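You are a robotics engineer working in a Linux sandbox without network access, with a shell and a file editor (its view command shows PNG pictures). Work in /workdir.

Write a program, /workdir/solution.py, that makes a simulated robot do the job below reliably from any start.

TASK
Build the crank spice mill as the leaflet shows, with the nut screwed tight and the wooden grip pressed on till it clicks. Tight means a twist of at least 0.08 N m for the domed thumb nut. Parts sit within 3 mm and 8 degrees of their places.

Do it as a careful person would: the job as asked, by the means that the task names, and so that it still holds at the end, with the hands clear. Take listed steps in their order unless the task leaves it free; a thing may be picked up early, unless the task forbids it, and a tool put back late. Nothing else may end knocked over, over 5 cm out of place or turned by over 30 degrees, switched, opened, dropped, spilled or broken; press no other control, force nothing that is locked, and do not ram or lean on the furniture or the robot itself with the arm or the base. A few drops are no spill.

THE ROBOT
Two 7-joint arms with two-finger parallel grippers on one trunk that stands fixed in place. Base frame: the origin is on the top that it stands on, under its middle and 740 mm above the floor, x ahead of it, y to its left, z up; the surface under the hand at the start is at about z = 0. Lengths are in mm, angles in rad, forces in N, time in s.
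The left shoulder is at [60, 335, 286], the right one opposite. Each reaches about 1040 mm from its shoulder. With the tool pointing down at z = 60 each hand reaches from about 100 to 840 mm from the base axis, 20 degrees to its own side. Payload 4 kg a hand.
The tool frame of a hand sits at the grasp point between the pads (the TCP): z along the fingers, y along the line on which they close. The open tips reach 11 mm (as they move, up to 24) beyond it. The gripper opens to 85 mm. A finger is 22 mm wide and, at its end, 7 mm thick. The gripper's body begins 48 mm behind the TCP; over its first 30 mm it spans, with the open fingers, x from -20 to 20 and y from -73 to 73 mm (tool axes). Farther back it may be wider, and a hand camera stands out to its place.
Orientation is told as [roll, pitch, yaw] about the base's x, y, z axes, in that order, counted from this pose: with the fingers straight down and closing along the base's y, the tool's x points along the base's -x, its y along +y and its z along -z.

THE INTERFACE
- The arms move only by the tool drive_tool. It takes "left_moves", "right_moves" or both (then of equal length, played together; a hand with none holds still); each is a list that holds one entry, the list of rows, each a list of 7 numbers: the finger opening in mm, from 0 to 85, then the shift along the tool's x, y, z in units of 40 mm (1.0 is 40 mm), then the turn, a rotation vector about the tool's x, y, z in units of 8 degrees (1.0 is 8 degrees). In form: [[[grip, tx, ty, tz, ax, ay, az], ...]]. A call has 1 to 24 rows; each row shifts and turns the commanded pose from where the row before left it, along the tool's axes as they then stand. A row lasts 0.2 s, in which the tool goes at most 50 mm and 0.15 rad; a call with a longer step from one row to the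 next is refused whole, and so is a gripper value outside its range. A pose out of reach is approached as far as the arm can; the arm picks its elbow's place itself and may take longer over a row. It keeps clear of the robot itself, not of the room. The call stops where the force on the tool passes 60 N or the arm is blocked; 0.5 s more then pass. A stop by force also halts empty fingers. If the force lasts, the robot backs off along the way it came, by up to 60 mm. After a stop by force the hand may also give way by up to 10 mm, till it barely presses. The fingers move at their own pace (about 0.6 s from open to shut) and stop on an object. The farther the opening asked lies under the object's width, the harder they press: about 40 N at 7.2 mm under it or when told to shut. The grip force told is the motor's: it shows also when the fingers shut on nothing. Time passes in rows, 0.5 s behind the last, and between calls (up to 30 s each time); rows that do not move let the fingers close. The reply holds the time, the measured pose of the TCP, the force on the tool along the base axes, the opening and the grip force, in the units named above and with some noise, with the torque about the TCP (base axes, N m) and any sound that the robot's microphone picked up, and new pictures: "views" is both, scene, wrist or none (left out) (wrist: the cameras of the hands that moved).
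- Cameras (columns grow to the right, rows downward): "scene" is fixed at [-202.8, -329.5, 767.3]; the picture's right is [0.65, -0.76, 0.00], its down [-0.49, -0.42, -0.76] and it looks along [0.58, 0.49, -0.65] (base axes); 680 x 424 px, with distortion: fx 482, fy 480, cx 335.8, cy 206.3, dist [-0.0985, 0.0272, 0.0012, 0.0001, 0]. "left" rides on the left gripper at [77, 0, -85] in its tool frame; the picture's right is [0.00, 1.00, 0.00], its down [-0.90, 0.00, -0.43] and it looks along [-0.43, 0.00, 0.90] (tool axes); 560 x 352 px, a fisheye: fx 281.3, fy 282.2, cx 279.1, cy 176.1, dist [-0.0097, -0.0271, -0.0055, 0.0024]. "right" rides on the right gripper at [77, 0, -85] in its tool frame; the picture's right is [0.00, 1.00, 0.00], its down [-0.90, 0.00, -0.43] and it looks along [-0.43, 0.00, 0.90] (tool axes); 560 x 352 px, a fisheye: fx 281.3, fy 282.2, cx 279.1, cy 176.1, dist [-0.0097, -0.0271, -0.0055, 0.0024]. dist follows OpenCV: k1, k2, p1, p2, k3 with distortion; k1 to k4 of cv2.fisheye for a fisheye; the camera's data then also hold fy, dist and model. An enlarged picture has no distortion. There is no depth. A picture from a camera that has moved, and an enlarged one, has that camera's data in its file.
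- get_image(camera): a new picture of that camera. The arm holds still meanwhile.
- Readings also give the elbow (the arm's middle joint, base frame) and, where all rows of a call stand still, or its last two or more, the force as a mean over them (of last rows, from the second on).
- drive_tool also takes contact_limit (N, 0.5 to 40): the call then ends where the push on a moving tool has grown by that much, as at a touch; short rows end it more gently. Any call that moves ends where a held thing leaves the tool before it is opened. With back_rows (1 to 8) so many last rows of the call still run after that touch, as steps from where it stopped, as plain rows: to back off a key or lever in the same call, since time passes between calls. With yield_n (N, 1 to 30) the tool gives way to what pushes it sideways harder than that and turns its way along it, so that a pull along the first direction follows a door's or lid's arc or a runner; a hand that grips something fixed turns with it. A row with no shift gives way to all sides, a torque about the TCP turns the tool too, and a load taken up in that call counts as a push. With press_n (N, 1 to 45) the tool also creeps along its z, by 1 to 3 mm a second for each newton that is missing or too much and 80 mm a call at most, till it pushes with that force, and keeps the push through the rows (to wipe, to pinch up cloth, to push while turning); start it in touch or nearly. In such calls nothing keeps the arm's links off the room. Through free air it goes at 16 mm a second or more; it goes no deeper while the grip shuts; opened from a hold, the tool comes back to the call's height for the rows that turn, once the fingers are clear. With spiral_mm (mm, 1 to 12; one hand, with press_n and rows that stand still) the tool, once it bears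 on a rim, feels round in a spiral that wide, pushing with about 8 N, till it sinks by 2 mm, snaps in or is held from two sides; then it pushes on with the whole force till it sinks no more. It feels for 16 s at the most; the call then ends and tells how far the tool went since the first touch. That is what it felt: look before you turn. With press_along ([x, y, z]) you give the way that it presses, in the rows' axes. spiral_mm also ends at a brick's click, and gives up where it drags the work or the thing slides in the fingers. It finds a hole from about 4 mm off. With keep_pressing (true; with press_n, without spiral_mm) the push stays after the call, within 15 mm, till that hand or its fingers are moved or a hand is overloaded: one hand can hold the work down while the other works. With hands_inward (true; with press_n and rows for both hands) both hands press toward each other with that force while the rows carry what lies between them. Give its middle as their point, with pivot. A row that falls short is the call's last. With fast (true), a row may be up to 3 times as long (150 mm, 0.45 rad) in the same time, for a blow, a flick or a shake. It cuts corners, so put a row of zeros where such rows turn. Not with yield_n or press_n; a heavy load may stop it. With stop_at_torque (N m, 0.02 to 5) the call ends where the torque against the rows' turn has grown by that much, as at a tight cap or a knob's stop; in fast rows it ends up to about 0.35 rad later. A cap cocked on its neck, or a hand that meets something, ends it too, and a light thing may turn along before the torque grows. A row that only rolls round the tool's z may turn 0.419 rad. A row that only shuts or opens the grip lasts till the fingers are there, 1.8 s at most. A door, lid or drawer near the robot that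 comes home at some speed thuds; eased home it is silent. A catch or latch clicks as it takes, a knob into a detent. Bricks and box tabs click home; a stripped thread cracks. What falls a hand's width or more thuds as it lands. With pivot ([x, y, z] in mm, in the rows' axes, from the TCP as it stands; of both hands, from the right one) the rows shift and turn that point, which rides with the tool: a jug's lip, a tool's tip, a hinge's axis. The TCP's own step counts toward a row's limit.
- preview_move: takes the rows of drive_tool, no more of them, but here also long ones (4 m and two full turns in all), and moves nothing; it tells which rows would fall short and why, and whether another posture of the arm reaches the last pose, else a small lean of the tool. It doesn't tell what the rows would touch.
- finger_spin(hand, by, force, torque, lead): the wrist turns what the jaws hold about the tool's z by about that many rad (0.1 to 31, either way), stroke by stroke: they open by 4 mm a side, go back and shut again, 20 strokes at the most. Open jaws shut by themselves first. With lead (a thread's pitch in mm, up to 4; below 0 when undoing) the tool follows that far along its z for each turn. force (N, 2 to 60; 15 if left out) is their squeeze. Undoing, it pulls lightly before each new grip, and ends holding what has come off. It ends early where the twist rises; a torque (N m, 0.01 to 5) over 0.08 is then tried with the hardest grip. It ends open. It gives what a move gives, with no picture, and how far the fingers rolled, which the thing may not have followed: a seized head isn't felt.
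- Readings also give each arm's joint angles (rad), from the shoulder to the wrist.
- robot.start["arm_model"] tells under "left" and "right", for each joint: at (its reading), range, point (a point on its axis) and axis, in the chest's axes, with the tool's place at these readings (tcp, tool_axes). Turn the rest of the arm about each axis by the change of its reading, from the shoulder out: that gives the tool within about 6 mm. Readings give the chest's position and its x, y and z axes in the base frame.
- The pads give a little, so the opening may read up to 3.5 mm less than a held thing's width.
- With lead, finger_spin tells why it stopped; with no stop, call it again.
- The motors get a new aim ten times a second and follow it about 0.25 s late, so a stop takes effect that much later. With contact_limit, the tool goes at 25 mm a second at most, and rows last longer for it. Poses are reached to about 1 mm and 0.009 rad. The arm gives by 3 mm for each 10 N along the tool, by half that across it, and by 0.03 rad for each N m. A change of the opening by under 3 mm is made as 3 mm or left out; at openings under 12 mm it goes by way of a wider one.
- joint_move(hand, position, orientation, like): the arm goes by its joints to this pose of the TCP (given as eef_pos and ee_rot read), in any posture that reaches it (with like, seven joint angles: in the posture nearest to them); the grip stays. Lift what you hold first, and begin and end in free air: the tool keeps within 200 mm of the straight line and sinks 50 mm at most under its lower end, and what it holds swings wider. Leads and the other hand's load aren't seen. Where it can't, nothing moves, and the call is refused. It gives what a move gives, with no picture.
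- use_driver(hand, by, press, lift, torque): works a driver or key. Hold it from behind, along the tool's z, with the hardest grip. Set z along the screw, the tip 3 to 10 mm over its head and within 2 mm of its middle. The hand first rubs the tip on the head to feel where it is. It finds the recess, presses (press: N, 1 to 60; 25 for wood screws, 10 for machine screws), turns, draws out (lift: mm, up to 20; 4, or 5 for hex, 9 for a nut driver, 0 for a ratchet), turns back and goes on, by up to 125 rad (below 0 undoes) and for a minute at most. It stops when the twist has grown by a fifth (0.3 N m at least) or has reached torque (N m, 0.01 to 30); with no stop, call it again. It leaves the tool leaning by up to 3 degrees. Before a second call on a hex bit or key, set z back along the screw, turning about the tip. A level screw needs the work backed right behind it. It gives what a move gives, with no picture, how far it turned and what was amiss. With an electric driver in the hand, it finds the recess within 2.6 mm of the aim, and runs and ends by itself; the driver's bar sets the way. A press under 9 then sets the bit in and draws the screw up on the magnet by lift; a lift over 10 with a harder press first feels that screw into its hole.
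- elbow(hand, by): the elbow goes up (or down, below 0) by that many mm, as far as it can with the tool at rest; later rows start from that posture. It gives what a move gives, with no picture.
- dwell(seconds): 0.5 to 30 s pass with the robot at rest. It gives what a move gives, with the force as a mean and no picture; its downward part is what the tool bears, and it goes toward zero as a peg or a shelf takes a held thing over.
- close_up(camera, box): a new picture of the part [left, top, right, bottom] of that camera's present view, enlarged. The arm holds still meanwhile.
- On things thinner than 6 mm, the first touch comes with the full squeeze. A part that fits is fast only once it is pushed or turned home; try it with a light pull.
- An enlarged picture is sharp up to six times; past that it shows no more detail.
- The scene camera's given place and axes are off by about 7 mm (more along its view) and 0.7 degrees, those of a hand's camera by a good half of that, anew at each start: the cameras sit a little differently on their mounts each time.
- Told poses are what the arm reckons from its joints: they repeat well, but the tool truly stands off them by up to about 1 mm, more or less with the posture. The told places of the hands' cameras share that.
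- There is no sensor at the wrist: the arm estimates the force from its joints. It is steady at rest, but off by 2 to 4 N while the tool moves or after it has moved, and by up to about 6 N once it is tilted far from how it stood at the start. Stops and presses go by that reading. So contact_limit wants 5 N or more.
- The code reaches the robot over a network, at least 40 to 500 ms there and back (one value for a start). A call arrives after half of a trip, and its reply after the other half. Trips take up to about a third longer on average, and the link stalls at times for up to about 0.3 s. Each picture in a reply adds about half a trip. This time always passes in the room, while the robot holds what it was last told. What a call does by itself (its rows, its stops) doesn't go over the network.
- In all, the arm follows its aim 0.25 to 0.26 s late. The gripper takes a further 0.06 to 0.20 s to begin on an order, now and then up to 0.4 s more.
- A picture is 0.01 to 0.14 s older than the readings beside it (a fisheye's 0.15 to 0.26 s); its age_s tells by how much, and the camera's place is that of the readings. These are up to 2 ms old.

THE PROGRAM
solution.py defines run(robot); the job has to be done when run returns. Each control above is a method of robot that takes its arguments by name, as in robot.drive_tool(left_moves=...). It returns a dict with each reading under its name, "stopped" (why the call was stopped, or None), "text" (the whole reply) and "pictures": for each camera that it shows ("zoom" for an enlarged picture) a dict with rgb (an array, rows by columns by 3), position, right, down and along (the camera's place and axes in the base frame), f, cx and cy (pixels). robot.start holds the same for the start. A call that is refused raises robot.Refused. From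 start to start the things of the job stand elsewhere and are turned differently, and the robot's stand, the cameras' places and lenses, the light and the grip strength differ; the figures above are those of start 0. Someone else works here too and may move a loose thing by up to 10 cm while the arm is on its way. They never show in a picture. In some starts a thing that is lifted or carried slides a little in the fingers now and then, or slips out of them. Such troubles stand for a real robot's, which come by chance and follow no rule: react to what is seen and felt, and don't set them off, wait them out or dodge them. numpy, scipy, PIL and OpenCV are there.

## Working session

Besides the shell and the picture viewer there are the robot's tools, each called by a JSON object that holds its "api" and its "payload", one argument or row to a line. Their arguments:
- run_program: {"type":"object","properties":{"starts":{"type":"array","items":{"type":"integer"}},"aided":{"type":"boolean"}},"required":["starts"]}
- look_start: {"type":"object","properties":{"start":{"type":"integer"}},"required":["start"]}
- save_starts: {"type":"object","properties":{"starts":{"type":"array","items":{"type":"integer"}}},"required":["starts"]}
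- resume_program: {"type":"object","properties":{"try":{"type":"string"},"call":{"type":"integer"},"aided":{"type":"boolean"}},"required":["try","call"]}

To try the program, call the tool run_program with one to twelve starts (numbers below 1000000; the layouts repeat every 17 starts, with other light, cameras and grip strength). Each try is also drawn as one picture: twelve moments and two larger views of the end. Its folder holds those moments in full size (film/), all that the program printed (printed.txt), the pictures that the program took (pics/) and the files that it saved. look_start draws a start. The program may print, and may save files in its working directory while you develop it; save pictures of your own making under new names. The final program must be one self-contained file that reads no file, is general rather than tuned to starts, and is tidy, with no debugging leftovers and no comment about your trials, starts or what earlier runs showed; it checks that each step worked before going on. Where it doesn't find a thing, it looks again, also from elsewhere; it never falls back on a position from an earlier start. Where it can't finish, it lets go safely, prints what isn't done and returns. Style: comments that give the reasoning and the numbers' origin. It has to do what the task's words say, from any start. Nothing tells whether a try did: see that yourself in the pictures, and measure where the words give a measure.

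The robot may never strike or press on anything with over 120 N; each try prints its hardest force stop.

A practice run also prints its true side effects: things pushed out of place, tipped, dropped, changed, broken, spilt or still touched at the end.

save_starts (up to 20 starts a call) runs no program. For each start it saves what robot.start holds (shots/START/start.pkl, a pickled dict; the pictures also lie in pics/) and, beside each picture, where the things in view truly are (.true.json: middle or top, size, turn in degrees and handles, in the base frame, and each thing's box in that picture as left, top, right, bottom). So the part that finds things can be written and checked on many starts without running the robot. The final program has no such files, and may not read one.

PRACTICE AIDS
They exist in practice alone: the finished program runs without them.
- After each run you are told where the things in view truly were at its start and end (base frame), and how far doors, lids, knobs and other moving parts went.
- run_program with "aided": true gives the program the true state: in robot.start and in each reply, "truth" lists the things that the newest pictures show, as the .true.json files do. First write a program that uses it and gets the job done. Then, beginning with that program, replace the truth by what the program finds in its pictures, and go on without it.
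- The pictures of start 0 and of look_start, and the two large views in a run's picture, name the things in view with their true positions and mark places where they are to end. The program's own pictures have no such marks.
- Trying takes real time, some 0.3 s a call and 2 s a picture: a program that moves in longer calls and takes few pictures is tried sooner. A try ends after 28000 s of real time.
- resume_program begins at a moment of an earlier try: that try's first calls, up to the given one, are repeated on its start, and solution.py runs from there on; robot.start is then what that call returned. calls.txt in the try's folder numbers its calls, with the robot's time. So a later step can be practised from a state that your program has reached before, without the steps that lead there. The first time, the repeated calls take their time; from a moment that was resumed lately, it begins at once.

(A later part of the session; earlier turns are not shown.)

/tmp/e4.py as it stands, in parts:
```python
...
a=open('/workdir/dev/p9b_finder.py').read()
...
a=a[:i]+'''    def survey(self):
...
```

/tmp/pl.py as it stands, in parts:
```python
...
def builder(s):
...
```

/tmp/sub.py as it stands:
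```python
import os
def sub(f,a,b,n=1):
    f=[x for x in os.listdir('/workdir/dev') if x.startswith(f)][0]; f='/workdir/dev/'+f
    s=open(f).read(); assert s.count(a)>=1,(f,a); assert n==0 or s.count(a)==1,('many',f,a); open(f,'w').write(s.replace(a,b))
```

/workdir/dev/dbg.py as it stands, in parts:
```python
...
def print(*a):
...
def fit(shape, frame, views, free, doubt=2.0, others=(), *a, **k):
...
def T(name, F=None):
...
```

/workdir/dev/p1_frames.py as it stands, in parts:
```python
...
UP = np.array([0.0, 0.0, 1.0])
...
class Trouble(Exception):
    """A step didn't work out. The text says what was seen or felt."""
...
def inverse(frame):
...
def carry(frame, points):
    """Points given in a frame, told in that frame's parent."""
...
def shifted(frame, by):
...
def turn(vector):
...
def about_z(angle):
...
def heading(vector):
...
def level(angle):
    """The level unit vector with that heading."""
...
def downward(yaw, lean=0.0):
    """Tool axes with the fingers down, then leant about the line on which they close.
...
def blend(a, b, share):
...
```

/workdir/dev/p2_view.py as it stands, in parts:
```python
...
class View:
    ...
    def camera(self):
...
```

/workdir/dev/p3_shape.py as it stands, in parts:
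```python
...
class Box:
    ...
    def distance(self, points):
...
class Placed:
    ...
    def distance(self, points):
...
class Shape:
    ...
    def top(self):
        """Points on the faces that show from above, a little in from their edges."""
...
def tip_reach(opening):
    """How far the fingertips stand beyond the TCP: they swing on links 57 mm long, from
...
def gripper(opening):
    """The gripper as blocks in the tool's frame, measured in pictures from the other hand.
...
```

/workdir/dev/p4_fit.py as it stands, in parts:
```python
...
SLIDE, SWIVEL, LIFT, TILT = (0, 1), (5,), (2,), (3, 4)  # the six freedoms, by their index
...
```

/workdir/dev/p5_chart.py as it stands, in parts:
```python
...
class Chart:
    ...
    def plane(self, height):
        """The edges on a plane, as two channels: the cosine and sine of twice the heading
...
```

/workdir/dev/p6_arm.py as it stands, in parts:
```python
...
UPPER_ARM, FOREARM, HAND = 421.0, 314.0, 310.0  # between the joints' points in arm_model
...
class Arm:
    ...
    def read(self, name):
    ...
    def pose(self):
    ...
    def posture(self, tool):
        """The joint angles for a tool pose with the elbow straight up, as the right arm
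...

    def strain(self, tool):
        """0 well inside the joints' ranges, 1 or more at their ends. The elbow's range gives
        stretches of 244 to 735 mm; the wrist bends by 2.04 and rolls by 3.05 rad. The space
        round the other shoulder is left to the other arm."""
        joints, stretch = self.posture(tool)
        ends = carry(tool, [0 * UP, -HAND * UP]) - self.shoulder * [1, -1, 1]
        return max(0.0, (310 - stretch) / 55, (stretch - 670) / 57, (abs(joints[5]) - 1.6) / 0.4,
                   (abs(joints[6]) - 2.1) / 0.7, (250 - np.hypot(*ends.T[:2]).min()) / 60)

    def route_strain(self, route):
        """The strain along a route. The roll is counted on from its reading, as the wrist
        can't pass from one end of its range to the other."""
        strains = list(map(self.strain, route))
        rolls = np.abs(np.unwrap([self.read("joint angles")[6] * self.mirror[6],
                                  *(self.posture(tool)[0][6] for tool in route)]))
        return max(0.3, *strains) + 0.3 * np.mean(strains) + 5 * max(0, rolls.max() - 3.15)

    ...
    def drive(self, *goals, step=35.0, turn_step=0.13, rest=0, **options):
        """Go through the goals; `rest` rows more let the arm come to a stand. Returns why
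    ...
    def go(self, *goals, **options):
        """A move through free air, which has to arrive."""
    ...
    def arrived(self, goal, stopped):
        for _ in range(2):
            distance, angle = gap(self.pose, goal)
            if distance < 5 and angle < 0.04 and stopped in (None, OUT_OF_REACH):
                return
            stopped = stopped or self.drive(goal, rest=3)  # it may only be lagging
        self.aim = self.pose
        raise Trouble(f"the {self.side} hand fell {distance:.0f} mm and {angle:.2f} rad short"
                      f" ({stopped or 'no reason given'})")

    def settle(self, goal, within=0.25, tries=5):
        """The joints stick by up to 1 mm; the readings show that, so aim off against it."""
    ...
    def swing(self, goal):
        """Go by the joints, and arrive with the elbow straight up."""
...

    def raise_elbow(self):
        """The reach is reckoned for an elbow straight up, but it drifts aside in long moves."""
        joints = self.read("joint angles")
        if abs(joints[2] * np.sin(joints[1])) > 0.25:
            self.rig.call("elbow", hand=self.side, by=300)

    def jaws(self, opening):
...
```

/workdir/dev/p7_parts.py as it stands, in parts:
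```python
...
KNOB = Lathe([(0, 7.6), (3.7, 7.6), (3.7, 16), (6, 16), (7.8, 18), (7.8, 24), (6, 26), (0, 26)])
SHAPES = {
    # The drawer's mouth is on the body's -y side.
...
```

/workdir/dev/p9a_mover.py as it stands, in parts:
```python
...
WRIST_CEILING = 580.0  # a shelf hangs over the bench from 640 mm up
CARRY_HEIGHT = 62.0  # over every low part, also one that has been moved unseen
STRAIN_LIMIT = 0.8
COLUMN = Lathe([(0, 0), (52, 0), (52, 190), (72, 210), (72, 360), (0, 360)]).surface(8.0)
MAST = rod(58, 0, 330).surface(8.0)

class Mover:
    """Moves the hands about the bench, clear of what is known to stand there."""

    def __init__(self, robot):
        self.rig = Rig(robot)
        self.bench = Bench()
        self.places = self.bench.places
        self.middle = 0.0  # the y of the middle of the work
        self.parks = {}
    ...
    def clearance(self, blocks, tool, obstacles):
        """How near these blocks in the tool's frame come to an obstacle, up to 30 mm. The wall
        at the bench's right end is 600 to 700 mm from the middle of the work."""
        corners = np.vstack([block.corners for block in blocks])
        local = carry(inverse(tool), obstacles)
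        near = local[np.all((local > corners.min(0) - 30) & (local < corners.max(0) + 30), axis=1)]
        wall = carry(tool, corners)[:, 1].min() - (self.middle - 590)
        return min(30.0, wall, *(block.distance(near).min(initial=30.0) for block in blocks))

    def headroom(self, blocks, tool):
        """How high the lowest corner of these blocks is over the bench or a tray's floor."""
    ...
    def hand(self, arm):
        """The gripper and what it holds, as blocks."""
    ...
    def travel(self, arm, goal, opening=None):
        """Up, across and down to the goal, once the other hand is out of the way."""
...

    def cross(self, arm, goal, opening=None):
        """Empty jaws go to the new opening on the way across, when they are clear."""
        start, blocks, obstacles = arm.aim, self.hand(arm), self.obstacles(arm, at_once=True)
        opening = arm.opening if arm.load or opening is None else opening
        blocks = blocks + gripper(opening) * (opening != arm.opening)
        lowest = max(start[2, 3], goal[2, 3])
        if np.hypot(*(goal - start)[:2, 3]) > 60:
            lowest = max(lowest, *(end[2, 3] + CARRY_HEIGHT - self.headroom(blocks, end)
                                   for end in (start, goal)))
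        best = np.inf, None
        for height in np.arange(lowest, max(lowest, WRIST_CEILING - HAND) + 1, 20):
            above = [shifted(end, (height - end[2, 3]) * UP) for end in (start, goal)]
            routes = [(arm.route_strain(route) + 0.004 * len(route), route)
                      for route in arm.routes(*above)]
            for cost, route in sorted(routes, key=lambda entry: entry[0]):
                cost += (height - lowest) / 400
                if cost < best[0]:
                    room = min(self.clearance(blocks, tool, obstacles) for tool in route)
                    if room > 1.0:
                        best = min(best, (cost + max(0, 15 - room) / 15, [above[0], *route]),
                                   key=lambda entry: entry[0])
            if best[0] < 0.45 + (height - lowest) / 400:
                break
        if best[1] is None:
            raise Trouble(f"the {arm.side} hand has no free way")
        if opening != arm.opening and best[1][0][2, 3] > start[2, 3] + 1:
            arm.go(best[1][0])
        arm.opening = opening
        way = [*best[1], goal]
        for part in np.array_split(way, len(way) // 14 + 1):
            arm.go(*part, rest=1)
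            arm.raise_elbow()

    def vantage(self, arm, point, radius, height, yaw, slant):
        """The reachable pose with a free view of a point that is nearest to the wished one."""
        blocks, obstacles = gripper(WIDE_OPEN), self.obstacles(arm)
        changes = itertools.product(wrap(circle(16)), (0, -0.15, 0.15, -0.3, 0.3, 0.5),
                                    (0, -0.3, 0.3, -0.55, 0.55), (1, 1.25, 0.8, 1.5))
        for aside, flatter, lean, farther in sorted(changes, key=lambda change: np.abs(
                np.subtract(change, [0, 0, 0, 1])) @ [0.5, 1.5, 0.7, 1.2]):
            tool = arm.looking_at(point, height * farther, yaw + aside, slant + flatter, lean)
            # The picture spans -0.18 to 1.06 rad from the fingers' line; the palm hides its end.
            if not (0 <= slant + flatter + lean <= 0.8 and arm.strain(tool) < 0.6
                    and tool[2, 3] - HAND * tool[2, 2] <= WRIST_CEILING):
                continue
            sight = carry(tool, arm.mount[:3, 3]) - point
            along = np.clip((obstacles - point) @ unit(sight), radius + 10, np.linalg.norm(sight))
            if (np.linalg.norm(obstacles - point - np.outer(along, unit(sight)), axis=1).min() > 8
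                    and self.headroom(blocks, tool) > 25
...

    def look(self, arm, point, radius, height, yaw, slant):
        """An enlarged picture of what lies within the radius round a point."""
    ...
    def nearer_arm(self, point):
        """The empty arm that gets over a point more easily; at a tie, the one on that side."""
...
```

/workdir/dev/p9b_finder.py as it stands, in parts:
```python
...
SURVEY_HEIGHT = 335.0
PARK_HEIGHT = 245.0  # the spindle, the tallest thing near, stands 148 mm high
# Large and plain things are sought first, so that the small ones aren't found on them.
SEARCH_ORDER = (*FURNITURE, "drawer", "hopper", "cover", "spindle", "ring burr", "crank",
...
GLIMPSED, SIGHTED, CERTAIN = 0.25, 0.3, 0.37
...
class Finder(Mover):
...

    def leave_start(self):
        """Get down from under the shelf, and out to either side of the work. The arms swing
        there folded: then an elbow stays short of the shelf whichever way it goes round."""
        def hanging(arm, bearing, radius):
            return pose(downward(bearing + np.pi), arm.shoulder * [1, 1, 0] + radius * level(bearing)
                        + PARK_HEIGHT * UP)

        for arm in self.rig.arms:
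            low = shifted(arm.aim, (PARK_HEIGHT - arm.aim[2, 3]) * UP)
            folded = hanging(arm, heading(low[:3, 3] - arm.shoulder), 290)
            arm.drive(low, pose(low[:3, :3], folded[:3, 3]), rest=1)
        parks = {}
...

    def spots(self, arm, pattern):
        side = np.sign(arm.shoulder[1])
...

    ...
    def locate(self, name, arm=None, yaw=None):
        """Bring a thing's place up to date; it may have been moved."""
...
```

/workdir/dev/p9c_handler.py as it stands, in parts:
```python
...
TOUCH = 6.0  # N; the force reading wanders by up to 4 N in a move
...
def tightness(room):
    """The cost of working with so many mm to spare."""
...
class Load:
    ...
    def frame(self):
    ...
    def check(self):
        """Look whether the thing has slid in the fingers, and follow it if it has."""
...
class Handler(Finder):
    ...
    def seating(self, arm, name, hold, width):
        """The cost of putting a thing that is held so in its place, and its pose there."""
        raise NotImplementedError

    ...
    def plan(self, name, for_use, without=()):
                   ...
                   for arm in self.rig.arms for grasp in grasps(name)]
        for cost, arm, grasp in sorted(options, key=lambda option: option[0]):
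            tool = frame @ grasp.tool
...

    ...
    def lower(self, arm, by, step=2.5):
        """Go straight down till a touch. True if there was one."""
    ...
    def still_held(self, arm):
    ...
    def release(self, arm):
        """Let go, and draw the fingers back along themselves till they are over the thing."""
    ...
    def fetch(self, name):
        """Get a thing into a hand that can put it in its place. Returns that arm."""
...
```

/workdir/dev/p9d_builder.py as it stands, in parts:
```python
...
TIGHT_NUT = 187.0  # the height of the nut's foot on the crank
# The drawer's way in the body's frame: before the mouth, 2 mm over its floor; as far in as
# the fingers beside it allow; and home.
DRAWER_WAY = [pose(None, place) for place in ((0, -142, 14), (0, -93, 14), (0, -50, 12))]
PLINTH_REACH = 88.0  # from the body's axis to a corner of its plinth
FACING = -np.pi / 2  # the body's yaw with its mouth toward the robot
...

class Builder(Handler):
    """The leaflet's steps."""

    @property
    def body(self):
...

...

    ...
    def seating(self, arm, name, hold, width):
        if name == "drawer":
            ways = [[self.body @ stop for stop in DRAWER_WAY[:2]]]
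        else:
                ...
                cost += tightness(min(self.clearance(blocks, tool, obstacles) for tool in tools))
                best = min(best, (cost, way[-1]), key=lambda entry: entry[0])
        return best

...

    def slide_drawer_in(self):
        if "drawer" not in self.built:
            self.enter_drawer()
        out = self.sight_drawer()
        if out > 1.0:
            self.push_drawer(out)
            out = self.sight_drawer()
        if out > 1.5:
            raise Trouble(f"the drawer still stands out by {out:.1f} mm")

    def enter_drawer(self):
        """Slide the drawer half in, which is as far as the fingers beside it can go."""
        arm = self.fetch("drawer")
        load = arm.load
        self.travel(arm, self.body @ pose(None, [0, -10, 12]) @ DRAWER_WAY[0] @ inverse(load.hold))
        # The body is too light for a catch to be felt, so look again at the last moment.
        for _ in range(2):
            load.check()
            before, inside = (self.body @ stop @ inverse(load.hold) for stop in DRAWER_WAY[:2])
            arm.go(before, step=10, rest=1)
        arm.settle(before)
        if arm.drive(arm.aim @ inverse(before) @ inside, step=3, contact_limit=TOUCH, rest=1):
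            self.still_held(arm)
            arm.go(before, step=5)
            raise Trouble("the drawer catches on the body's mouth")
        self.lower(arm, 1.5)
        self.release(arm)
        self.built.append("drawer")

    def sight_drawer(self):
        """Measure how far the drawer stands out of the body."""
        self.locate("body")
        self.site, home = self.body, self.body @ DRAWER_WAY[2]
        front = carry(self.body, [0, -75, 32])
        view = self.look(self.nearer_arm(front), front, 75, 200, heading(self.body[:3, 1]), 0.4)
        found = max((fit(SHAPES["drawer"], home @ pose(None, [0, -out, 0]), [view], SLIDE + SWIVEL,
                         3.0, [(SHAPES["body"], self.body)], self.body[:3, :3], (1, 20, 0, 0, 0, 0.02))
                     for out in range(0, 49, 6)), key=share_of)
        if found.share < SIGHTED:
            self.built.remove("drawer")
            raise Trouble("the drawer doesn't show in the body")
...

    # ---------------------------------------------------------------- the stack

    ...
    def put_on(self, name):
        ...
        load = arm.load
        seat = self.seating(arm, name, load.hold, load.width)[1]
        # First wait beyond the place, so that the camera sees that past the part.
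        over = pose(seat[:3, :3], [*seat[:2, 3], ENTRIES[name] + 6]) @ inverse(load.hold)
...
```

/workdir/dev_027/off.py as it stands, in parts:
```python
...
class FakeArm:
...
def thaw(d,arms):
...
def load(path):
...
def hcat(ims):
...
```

View /workdir/runs/028_start29/film.png

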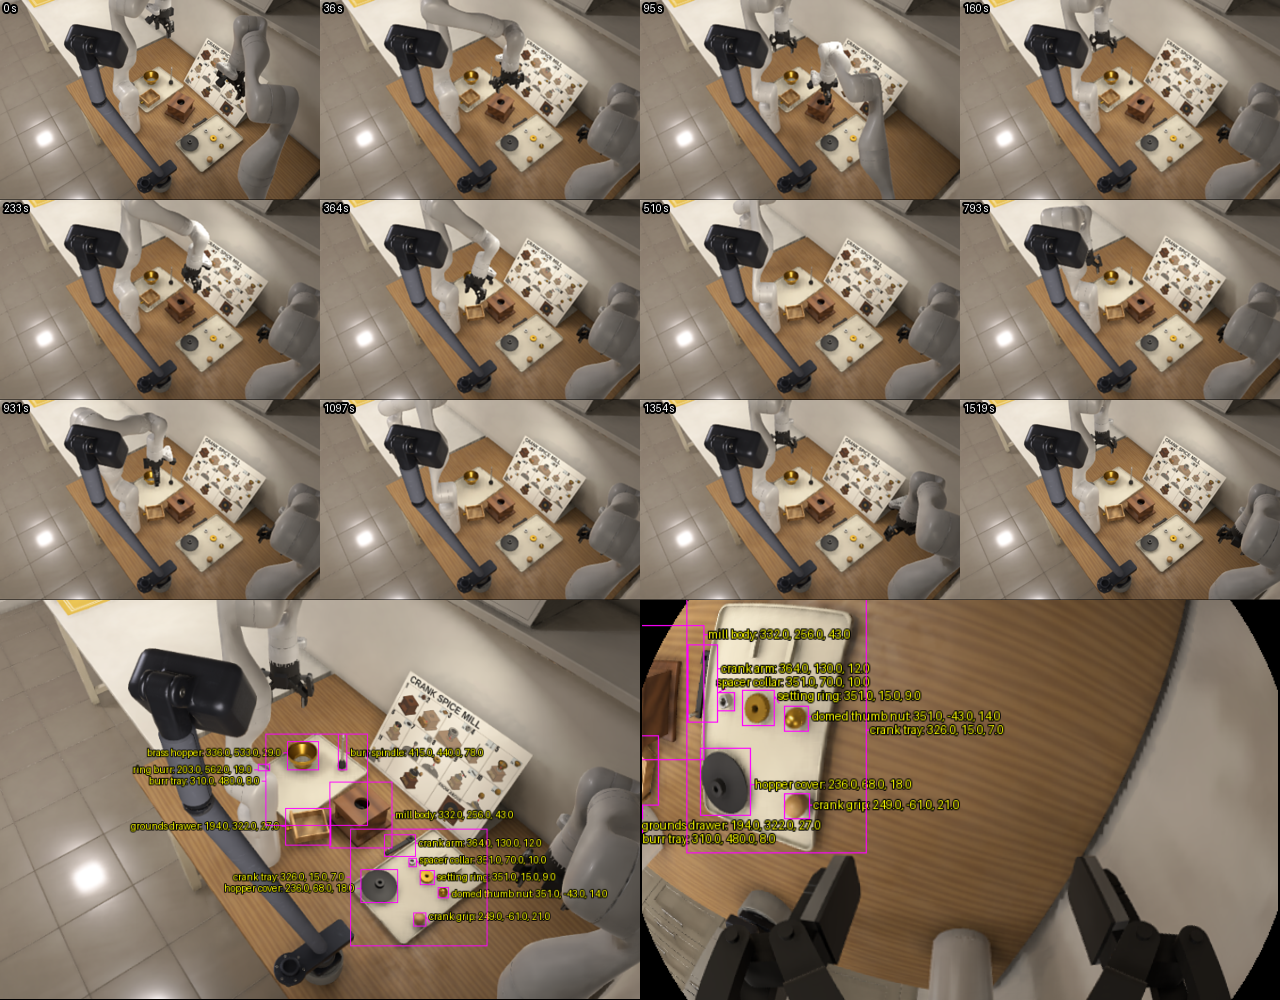

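```bash
cd /workdir; cat > /tmp/w.py <<'EOF'
exec(open('/tmp/pl.py').read().split("if __name__")[0])
b=builder(9); D=pickle.load(open('/workdir/runs/028_start26/D.pkl','rb'))
print([(i,round(b.rig.right.posture(d['tool'])[0][1],2)) for i,d in enumerate(D[:75]) if d['side']=='right' and b.rig.right.posture(d['tool'])[0][1]<.15])
D=pickle.load(open('/workdir/runs/028_start29/D.pkl','rb')); arms={k:FakeArm(k) for k in('left','right')}
ims=[]
for i in range(96,106):
    d=D[i]; print(i,d['side'],d['lens'],d['tool'][:3,3])
for i in (13,29,98,103):
    v=thaw(D[i],arms); v.arm.mount=D[i]['mount']; ims.append(plane(v,pose(),np.zeros(3),[0,-1,0],[1,0,0],(-int(v.camera[1,3])-200,-int(v.camera[1,3])+200),(480,860),s=1,step=25))
cv2.imwrite('/tmp/a.png',hcat(ims))
EOF
python3 /tmp/w.py; grep -A1 "force on the tool passed" runs/028_start29/log.txt | grep -o "fell [0-9]* mm" | head -2
```

```text
[(30, np.float64(-0.26)), (31, np.float64(-0.17)), (52, np.float64(0.15)), (53, np.float64(0.15)), (63, np.float64(-0.26)), (64, np.float64(-0.17)), (66, np.float64(0.13)), (69, np.float64(0.14))]
96 left None [218.8 845.8 143. ]
97 left fisheye [512.  587.2 247.3]
98 left fisheye [514.9 570.8 246.9]
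99 left None [601.7 739.3 141.7]
100 right fisheye [188.3 -81.7 251.2]
101 right fisheye [202.7 -90.  251.5]
102 right fisheye [509.  -73.5 251.1]
103 right fisheye [516.6 -87.7 251.2]
104 right None [606.  -90.2 145.5]
105 left fisheye [431.7 490.4 247.2]
fell 75 mm
```

View /tmp/a.png

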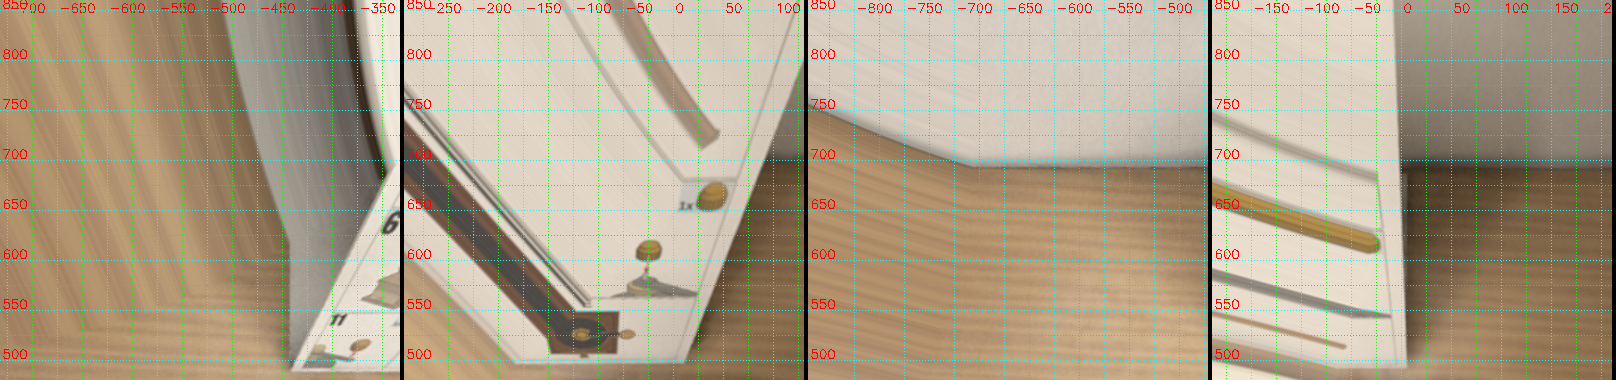

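```bash
cd /workdir; cat > /tmp/e5.py <<'EOF'
exec(open('/tmp/sub.py').read())
def block(f, first, after, new):
    f='/workdir/dev/'+[x for x in os.listdir('/workdir/dev') if x.startswith(f)][0]
    a=open(f).read(); i=a.index(first); j=a.index(after,i) if after else len(a)
    open(f,'w').write(a[:i]+new+a[j:])
open('/tmp/sub.py','a').write('''
def block(f, first, after, new):
    f='/workdir/dev/'+[x for x in os.listdir('/workdir/dev') if x.startswith(f)][0]
    a=open(f).read(); i=a.index(first); j=a.index(after,i) if after else len(a)
    open(f,'w').write(a[:i]+new+a[j:])
''')
# ---------------- arm
block('p6','    def strain(self','    def route_strain','''    def strain(self, tool):
        """0 well inside the joints' ranges, 1 or more at their ends. The elbow's range gives
        stretches of 244 to 735 mm; the wrist bends by 2.04 and rolls by 3.05 rad. An upper arm
        that leans back may meet the scene camera, or come forward again turned over; and the
        arms meet when one is 110 mm from the other's shoulder."""
        joints, stretch = self.posture(tool)
        ends = carry(tool, [0 * UP, -HAND * UP]) - self.shoulder * [1, -1, 1]
        return max(0.0, (310 - stretch) / 55, (stretch - 670) / 57, (abs(joints[5]) - 1.6) / 0.4,
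                   (abs(joints[6]) - 2.1) / 0.7, (0.2 - joints[1]) / 0.2,
                   (210 - np.hypot(*ends.T[:2]).min()) / 70)

''')
sub('p6','''        return max(0.3, *strains) + 0.3 * np.mean(strains) + 5 * max(0, rolls.max() - 3.15)''',
'''        return (max(0.3, *strains) + 0.3 * np.mean(strains)
                + 5 * max(0, rolls.max() - 3.15, max(strains) - 0.9))''')
sub('p6','distance < 5 and angle < 0.04','distance < 9 and angle < 0.06')
sub('p6','''    def raise_elbow(self):''','''    def turned_over(self):
        """Whether the shoulder or the wrist is in another posture than the reckoned one."""
        strays = self.read("joint angles") * self.mirror - self.posture(self.pose)[0]
        return max(abs(strays[0]), abs(strays[4])) > np.pi / 2

    def hanging(self, bearing, radius, height):
        """The pose with the fingers down and the wrist unrolled, told from the shoulder."""
        return pose(downward(bearing + np.pi),
                    self.shoulder * [1, 1, 0] + radius * level(bearing) + height * UP)

    def raise_elbow(self):''')
# ---------------- mover
sub('p9a','''        """How near these blocks in the tool's frame come to an obstacle, up to 30 mm. The wall
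        at the bench's right end is 600 to 700 mm from the middle of the work."""''',
'''        """How near these blocks in the tool's frame come to an obstacle, up to 30 mm. There are
        walls 195 mm behind the leaflet's foot, and 600 to 700 mm to the right of the work."""''')
sub('p9a','''        wall = carry(tool, corners)[:, 1].min() - (self.middle - 590)
        return min(30.0, wall, *(block.distance(near).min(initial=30.0) for block in blocks))''',
'''        x, y, _ = carry(tool, corners).T
        return min(self.places["leaflet"][0, 3] + 180 - x.max(), y.min() - (self.middle - 590),
                   *(block.distance(near).min(initial=30.0) for block in blocks))''')
block('p9a','    def cross(self','    def vantage','''    def cross(self, arm, goal, opening=None):
        """Empty jaws go to the new opening on the way across, when they are clear."""
        opening = arm.opening if arm.load or opening is None else opening
        way = self.find_way(arm, goal, self.hand(arm) + gripper(opening) * (opening != arm.opening))
        if opening != arm.opening and way[0][2, 3] > arm.aim[2, 3] + 1:
            arm.go(way[0])
        arm.opening = opening
        for part in np.array_split(way, len(way) // 14 + 1):
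            arm.go(*part, rest=1)
            arm.raise_elbow()

    def find_way(self, arm, goal, blocks):
        """The poses that lead straight up, across as low as is free, and down to the goal."""
        ends, obstacles = [arm.aim, goal], self.obstacles(arm, at_once=True)
        lowest = max(end[2, 3] for end in ends)
        if np.hypot(*(goal - arm.aim)[:2, 3]) > 60:
            ends = [shifted(end, max(0, CARRY_HEIGHT - self.headroom(blocks, end)) * UP)
                    for end in ends]
            lowest = min(end[2, 3] for end in ends)
        best = np.inf, None
        for height in np.arange(lowest, max(lowest, WRIST_CEILING - HAND) + 20, 20):
            above = [shifted(end, max(0, height - end[2, 3]) * UP) for end in ends]
            routes = [(arm.route_strain(route) + 0.004 * len(route), [above[0], *route])
                      for route in arm.routes(*above)]
            for cost, route in sorted(routes, key=cost_of):
                cost += (height - lowest) / 400
                if cost < best[0]:
                    between = [blend(a, b, 0.5) for a, b in zip(route, route[1:])]
                    room = min(self.clearance(blocks, tool, obstacles) for tool in route + between)
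                    if room > 1.0:
                        best = min(best, (cost + max(0, 15 - room) / 15, route), key=cost_of)
            if best[0] < 0.45 + (height - lowest) / 400:
                break
        if best[1] is None:
            raise Trouble(f"the {arm.side} hand has no free way")
        return [*best[1], goal]

    def unwind(self, arm, bearing):
        """Bring an arm into the reckoned posture. The hand rises on the way, so it is first
        drawn in from under the shelf."""
        low = shifted(arm.aim, (PARK_HEIGHT - 10 - arm.aim[2, 3]) * UP)
        drawn_in = arm.hanging(heading(low[:3, 3] - arm.shoulder), 300, low[2, 3])
        arm.drive(low, pose(low[:3, :3], drawn_in[:3, 3]), rest=1)
        if bearing is not None:
            arm.swing(arm.hanging(bearing, 300, low[2, 3]))

''')
sub('p9a','''class Mover:''','''def cost_of(option):
    return option[0]


class Mover:''')
sub('p9a','''STRAIN_LIMIT = 0.8
''','''PARK_HEIGHT = 245.0  # over the finished mill, which is 211 mm high
STRAIN_LIMIT = 0.8
''')
sub('p9b','''PARK_HEIGHT = 245.0  # the spindle, the tallest thing near, stands 148 mm high
''','')
block('p9a','    def unwind(self','    def vantage','''    def draw_in(self, arm):
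        """Bring a hand in from under the shelf, so that it is free to rise in a swing."""
        low = shifted(arm.aim, (PARK_HEIGHT - arm.aim[2, 3]) * UP)
        near = arm.hanging(heading(low[:3, 3] - arm.shoulder), 310, PARK_HEIGHT)
        arm.drive(low, pose(low[:3, :3], near[:3, 3]), rest=1)

''')
block('p9b','    def leave_start','    def spots','''    def leave_start(self):
        """Swing both arms out to either side of the work, as far as the wall allows."""
        for arm in self.rig.arms:
            self.draw_in(arm)
        for arm in self.rig.arms:
            aside = max(np.copysign(230, arm.shoulder[1]), self.middle - 480 - arm.shoulder[1])
            self.parks[arm] = arm.hanging(np.arcsin(min(aside, 230) / 330), 330, PARK_HEIGHT)
        for arm in self.rig.arms:
            arm.swing(self.parks[arm])

''')
import glob
for f in glob.glob('/workdir/dev/p9*_*.py'):
    s=open(f).read(); open(f,'w').write(s.replace('key=lambda entry: entry[0]','key=cost_of').replace('key=lambda option: option[0]','key=cost_of'))
# ---------------- drawer
block('p9d',"# The drawer's way in the body's frame",'PLINTH_REACH','''DRAWER_HOME = pose(None, [0, -50, 12])  # in the body's frame
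''')
sub('p9d','''class Builder(Handler):''','''def drawer_way(side):
    """The drawer's poses on its way in, in the body's frame. Its play of 1 mm to either side
    is no more than the error of measurement. So it comes down askew over the plinth, puts one
    corner in well clear of the mouth's side, leans on that side (the light body gives way),
    straightens, and goes in as far as the fingers beside it allow."""
    corner = ((36, -58, 25, 0.15), (36, -56, 13.5, 0.15), (36, -43, 13.5, 0.15),
              (40.5, -43, 13.5, 0.15), (41, -43, 13.5, 0), (40.5, -7, 13.5, 0))
    return [pose(about_z(side * askew), [side * x, y, z]) @ pose(None, [-side * 39, -86, 0])
            for x, y, z, askew in corner]


class Builder(Handler):''')
sub('p9d','''            ways = [[self.body @ stop for stop in DRAWER_WAY[:2]]]''','''            ways = [[self.body @ stop for stop in drawer_way(side)] for side in (-1, 1)]''')
sub('p9d','(cost, way[-1])','(cost, way)')
sub('p9d','load.width)[1]\n        # First wait','load.width)[1][-1]\n        # First wait')
sub('p9c','"""The cost of putting a thing that is held so in its place, and its pose there."""','"""The cost of putting a thing that is held so in its place, and its poses on the way."""')
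block('p9d','    def slide_drawer_in','    # ---------------------------------------------------------------- the stack','''    def slide_drawer_in(self):
        if "drawer" not in self.built:
            self.enter_drawer()
        if self.sight_drawer() > 1.0:
            self.push_drawer()
            out = self.sight_drawer()
            if out > 1.5:
                raise Trouble(f"the drawer still stands out by {out:.1f} mm")

    def enter_drawer(self):
        arm = self.fetch("drawer")
        load = arm.load
        way = self.seating(arm, "drawer", load.hold, load.width)[1]
        self.travel(arm, way[0] @ inverse(load.hold))
        # The body is too light for a catch to be felt, so look again at the last moment.
        for _ in range(2):
            load.check()
            before = way[1] @ inverse(load.hold)
            arm.go(before, step=5, rest=1)
        arm.settle(before)
        stops = [arm.aim @ inverse(before) @ stop @ inverse(load.hold) for stop in way[2:]]
        if arm.drive(*np.repeat(stops, 3, axis=0), step=3, turn_step=0.03, contact_limit=TOUCH + 3):
            self.still_held(arm)
            arm.go(shifted(arm.aim, (before - arm.aim)[:3, 3]), step=5)
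            raise Trouble("the drawer catches on the body's mouth")
        self.lower(arm, 1.0)
        self.release(arm)
        self.built.append("drawer")

    def sight_drawer(self):
        """Measure how far the drawer stands out of the body. Half in, it may have tipped over
        the plinth's edge as far as its play allows."""
        self.locate("body")
        self.site = self.body
        front = carry(self.body, [0, -80, 32])
        view = self.look(self.nearer_arm(front), front, 75, 200, heading(self.body[:3, 1]), 0.4)
        starts = [self.body @ pose(turn([droop, 0, 0]), [0, -62, 12]) @ pose(None, [0, 12 - out, 0])
                  for out in range(0, 67, 6) for droop in (0, 0.12)[:1 + (out > 30)]]
        found = max((fit(SHAPES["drawer"], start, [view], SLIDE + SWIVEL, 3.0,
                         [(SHAPES["body"], self.body)], self.body[:3, :3], (2, 20, 0, 0, 0, 0.03))
                     for start in starts), key=share_of)
        if found.share < SIGHTED:
            self.built.remove("drawer")
            raise Trouble("the drawer doesn't show in the body")
        self.places["drawer"] = found.frame
        return -carry(inverse(self.body @ DRAWER_HOME), found.frame[:3, 3])[1]

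    def push_drawer(self):
        """Take the drawer by its knob and bring that into line with the mouth, so that it can't
        jam. The body is too light to be felt, so the push goes by measure, 1 mm past home."""
        home, knob = self.body @ DRAWER_HOME, np.array([0, -21, 20])
        start = carry(inverse(home) @ self.places["drawer"], knob)
        # The pads reach 5 mm farther out than the knob, for the palm to clear the body's top.
        offset = np.array([0, -5, tip_reach(KNOB_WIDTH) - 9])
        places = [start + 40 * UP, start, [0, start[1] + 1, knob[2] + 1.5], knob + [0, 1, 1]]

        def cost(option):
            arm, way = option
            obstacles = self.obstacles(arm, ["drawer"])
            return max(arm.strain(tool) + np.linalg.norm(tool[:3, 3] - arm.shoulder) / 1000
                       + tightness(self.clearance(gripper(32), tool, obstacles)) for tool in way)

        ways = [[home @ pose(downward(yaw), place + offset) for place in places]
                for yaw in (-np.pi / 2, np.pi / 2)]
        arm, (over, there, in_line, end) = min(itertools.product(self.rig.arms, ways), key=cost)
        self.travel(arm, over, 32)
        if arm.drive(there, step=4, contact_limit=TOUCH + 2, rest=1):
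            raise Trouble("the fingers met something on their way down to the drawer's knob")
        arm.settle(there, within=0.5)
        arm.jaws(KNOB_WIDTH - 8)
        try:
            if not -3.5 < arm.width - KNOB_WIDTH < 2.5:
                raise Trouble(f"the jaws shut to {arm.width:.1f} mm on the drawer's knob")
            if not arm.drive(in_line, in_line, end, step=3, contact_limit=TOUCH + 6, rest=2):
                arm.settle(end, within=0.4)
        finally:
            arm.jaws(32)
        arm.go(shifted(arm.aim, -15 * home[:3, 1]), step=8)

''')
sub('p7','''SHAPES = {''','''KNOB_WIDTH = 15.6
SHAPES = {''')
EOF
python3 /tmp/e5.py; sh dev/mk.sh
```

```text
(no output)
```

```bash
cd /workdir; wc -l dev/p*.py dev/dbg.py; cat dev/mk.sh; cat /tmp/sub.py; ls; ls /tmp/*.py
```

```text
   121 dev/p1_frames.py
    75 dev/p2_view.py
   209 dev/p3_shape.py
   145 dev/p4_fit.py
    89 dev/p5_chart.py
   240 dev/p6_arm.py
    87 dev/p7_parts.py
   113 dev/p8_bench.py
   144 dev/p9a_mover.py
   184 dev/p9b_finder.py
   280 dev/p9c_handler.py
   502 dev/p9d_builder.py
   118 dev/dbg.py
  2307 total
# sh dev/mk.sh [run step]: debug build, optionally resuming a run at a step;  sh dev/mk.sh final
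cd /workdir
if [ "$1" = final ]; then cat dev/p[0-9]*_*.py > solution.py; else cat dev/p[0-9]*_*.py dev/dbg.py > solution.py; fi
if [ -n "$2" ]; then python3 - "$1" "$2" <<'PY'
import sys,glob,base64,pickle
d=sorted(glob.glob(f'/workdir/runs/{sys.argv[1]}*'))[-1]; b=open(f'{d}/state{sys.argv[2]}.pkl','rb').read()
s=open('solution.py').read().replace('#RESUME#','RESUME = %r'%base64.b64encode(b)); open('solution.py','w').write(s)
print(d.split('/')[-1],'call',pickle.loads(b)['call'])
PY
fi
python3 -m pyflakes solution.py 2>/dev/null | grep -v redefinition; python3 -c "exec(open('solution.py').read())"
import os
def sub(f,a,b,n=1):
    f=[x for x in os.listdir('/workdir/dev') if x.startswith(f)][0]; f='/workdir/dev/'+f
    s=open(f).read(); assert s.count(a)>=1,(f,a); assert n==0 or s.count(a)==1,('many',f,a); open(f,'w').write(s.replace(a,b))

def block(f, first, after, new):
    f='/workdir/dev/'+[x for x in os.listdir('/workdir/dev') if x.startswith(f)][0]
    a=open(f).read(); i=a.index(first); j=a.index(after,i) if after else len(a)
    open(f,'w').write(a[:i]+new+a[j:])
dev
dev_027
log.txt
pics
runs
shots
solution.py
start0
/tmp/c1.py
/tmp/c2.py
/tmp/cal.py
/tmp/e.py
/tmp/e1.py
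/tmp/e2.py
/tmp/e3.py
/tmp/e4.py
/tmp/e5.py
/tmp/g.py
/tmp/g2.py
/tmp/g3.py
/tmp/g4.py
/tmp/l.py
/tmp/m.py
/tmp/m1.py
/tmp/o.py
/tmp/pl.py
/tmp/s.py
/tmp/sub.py
/tmp/t.py
/tmp/t1.py
/tmp/t2.py
/tmp/t3.py
/tmp/t4.py
/tmp/t5.py
/tmp/t6.py
/tmp/t7.py
/tmp/t8.py
/tmp/t9.py
/tmp/v.py
/tmp/w.py
```

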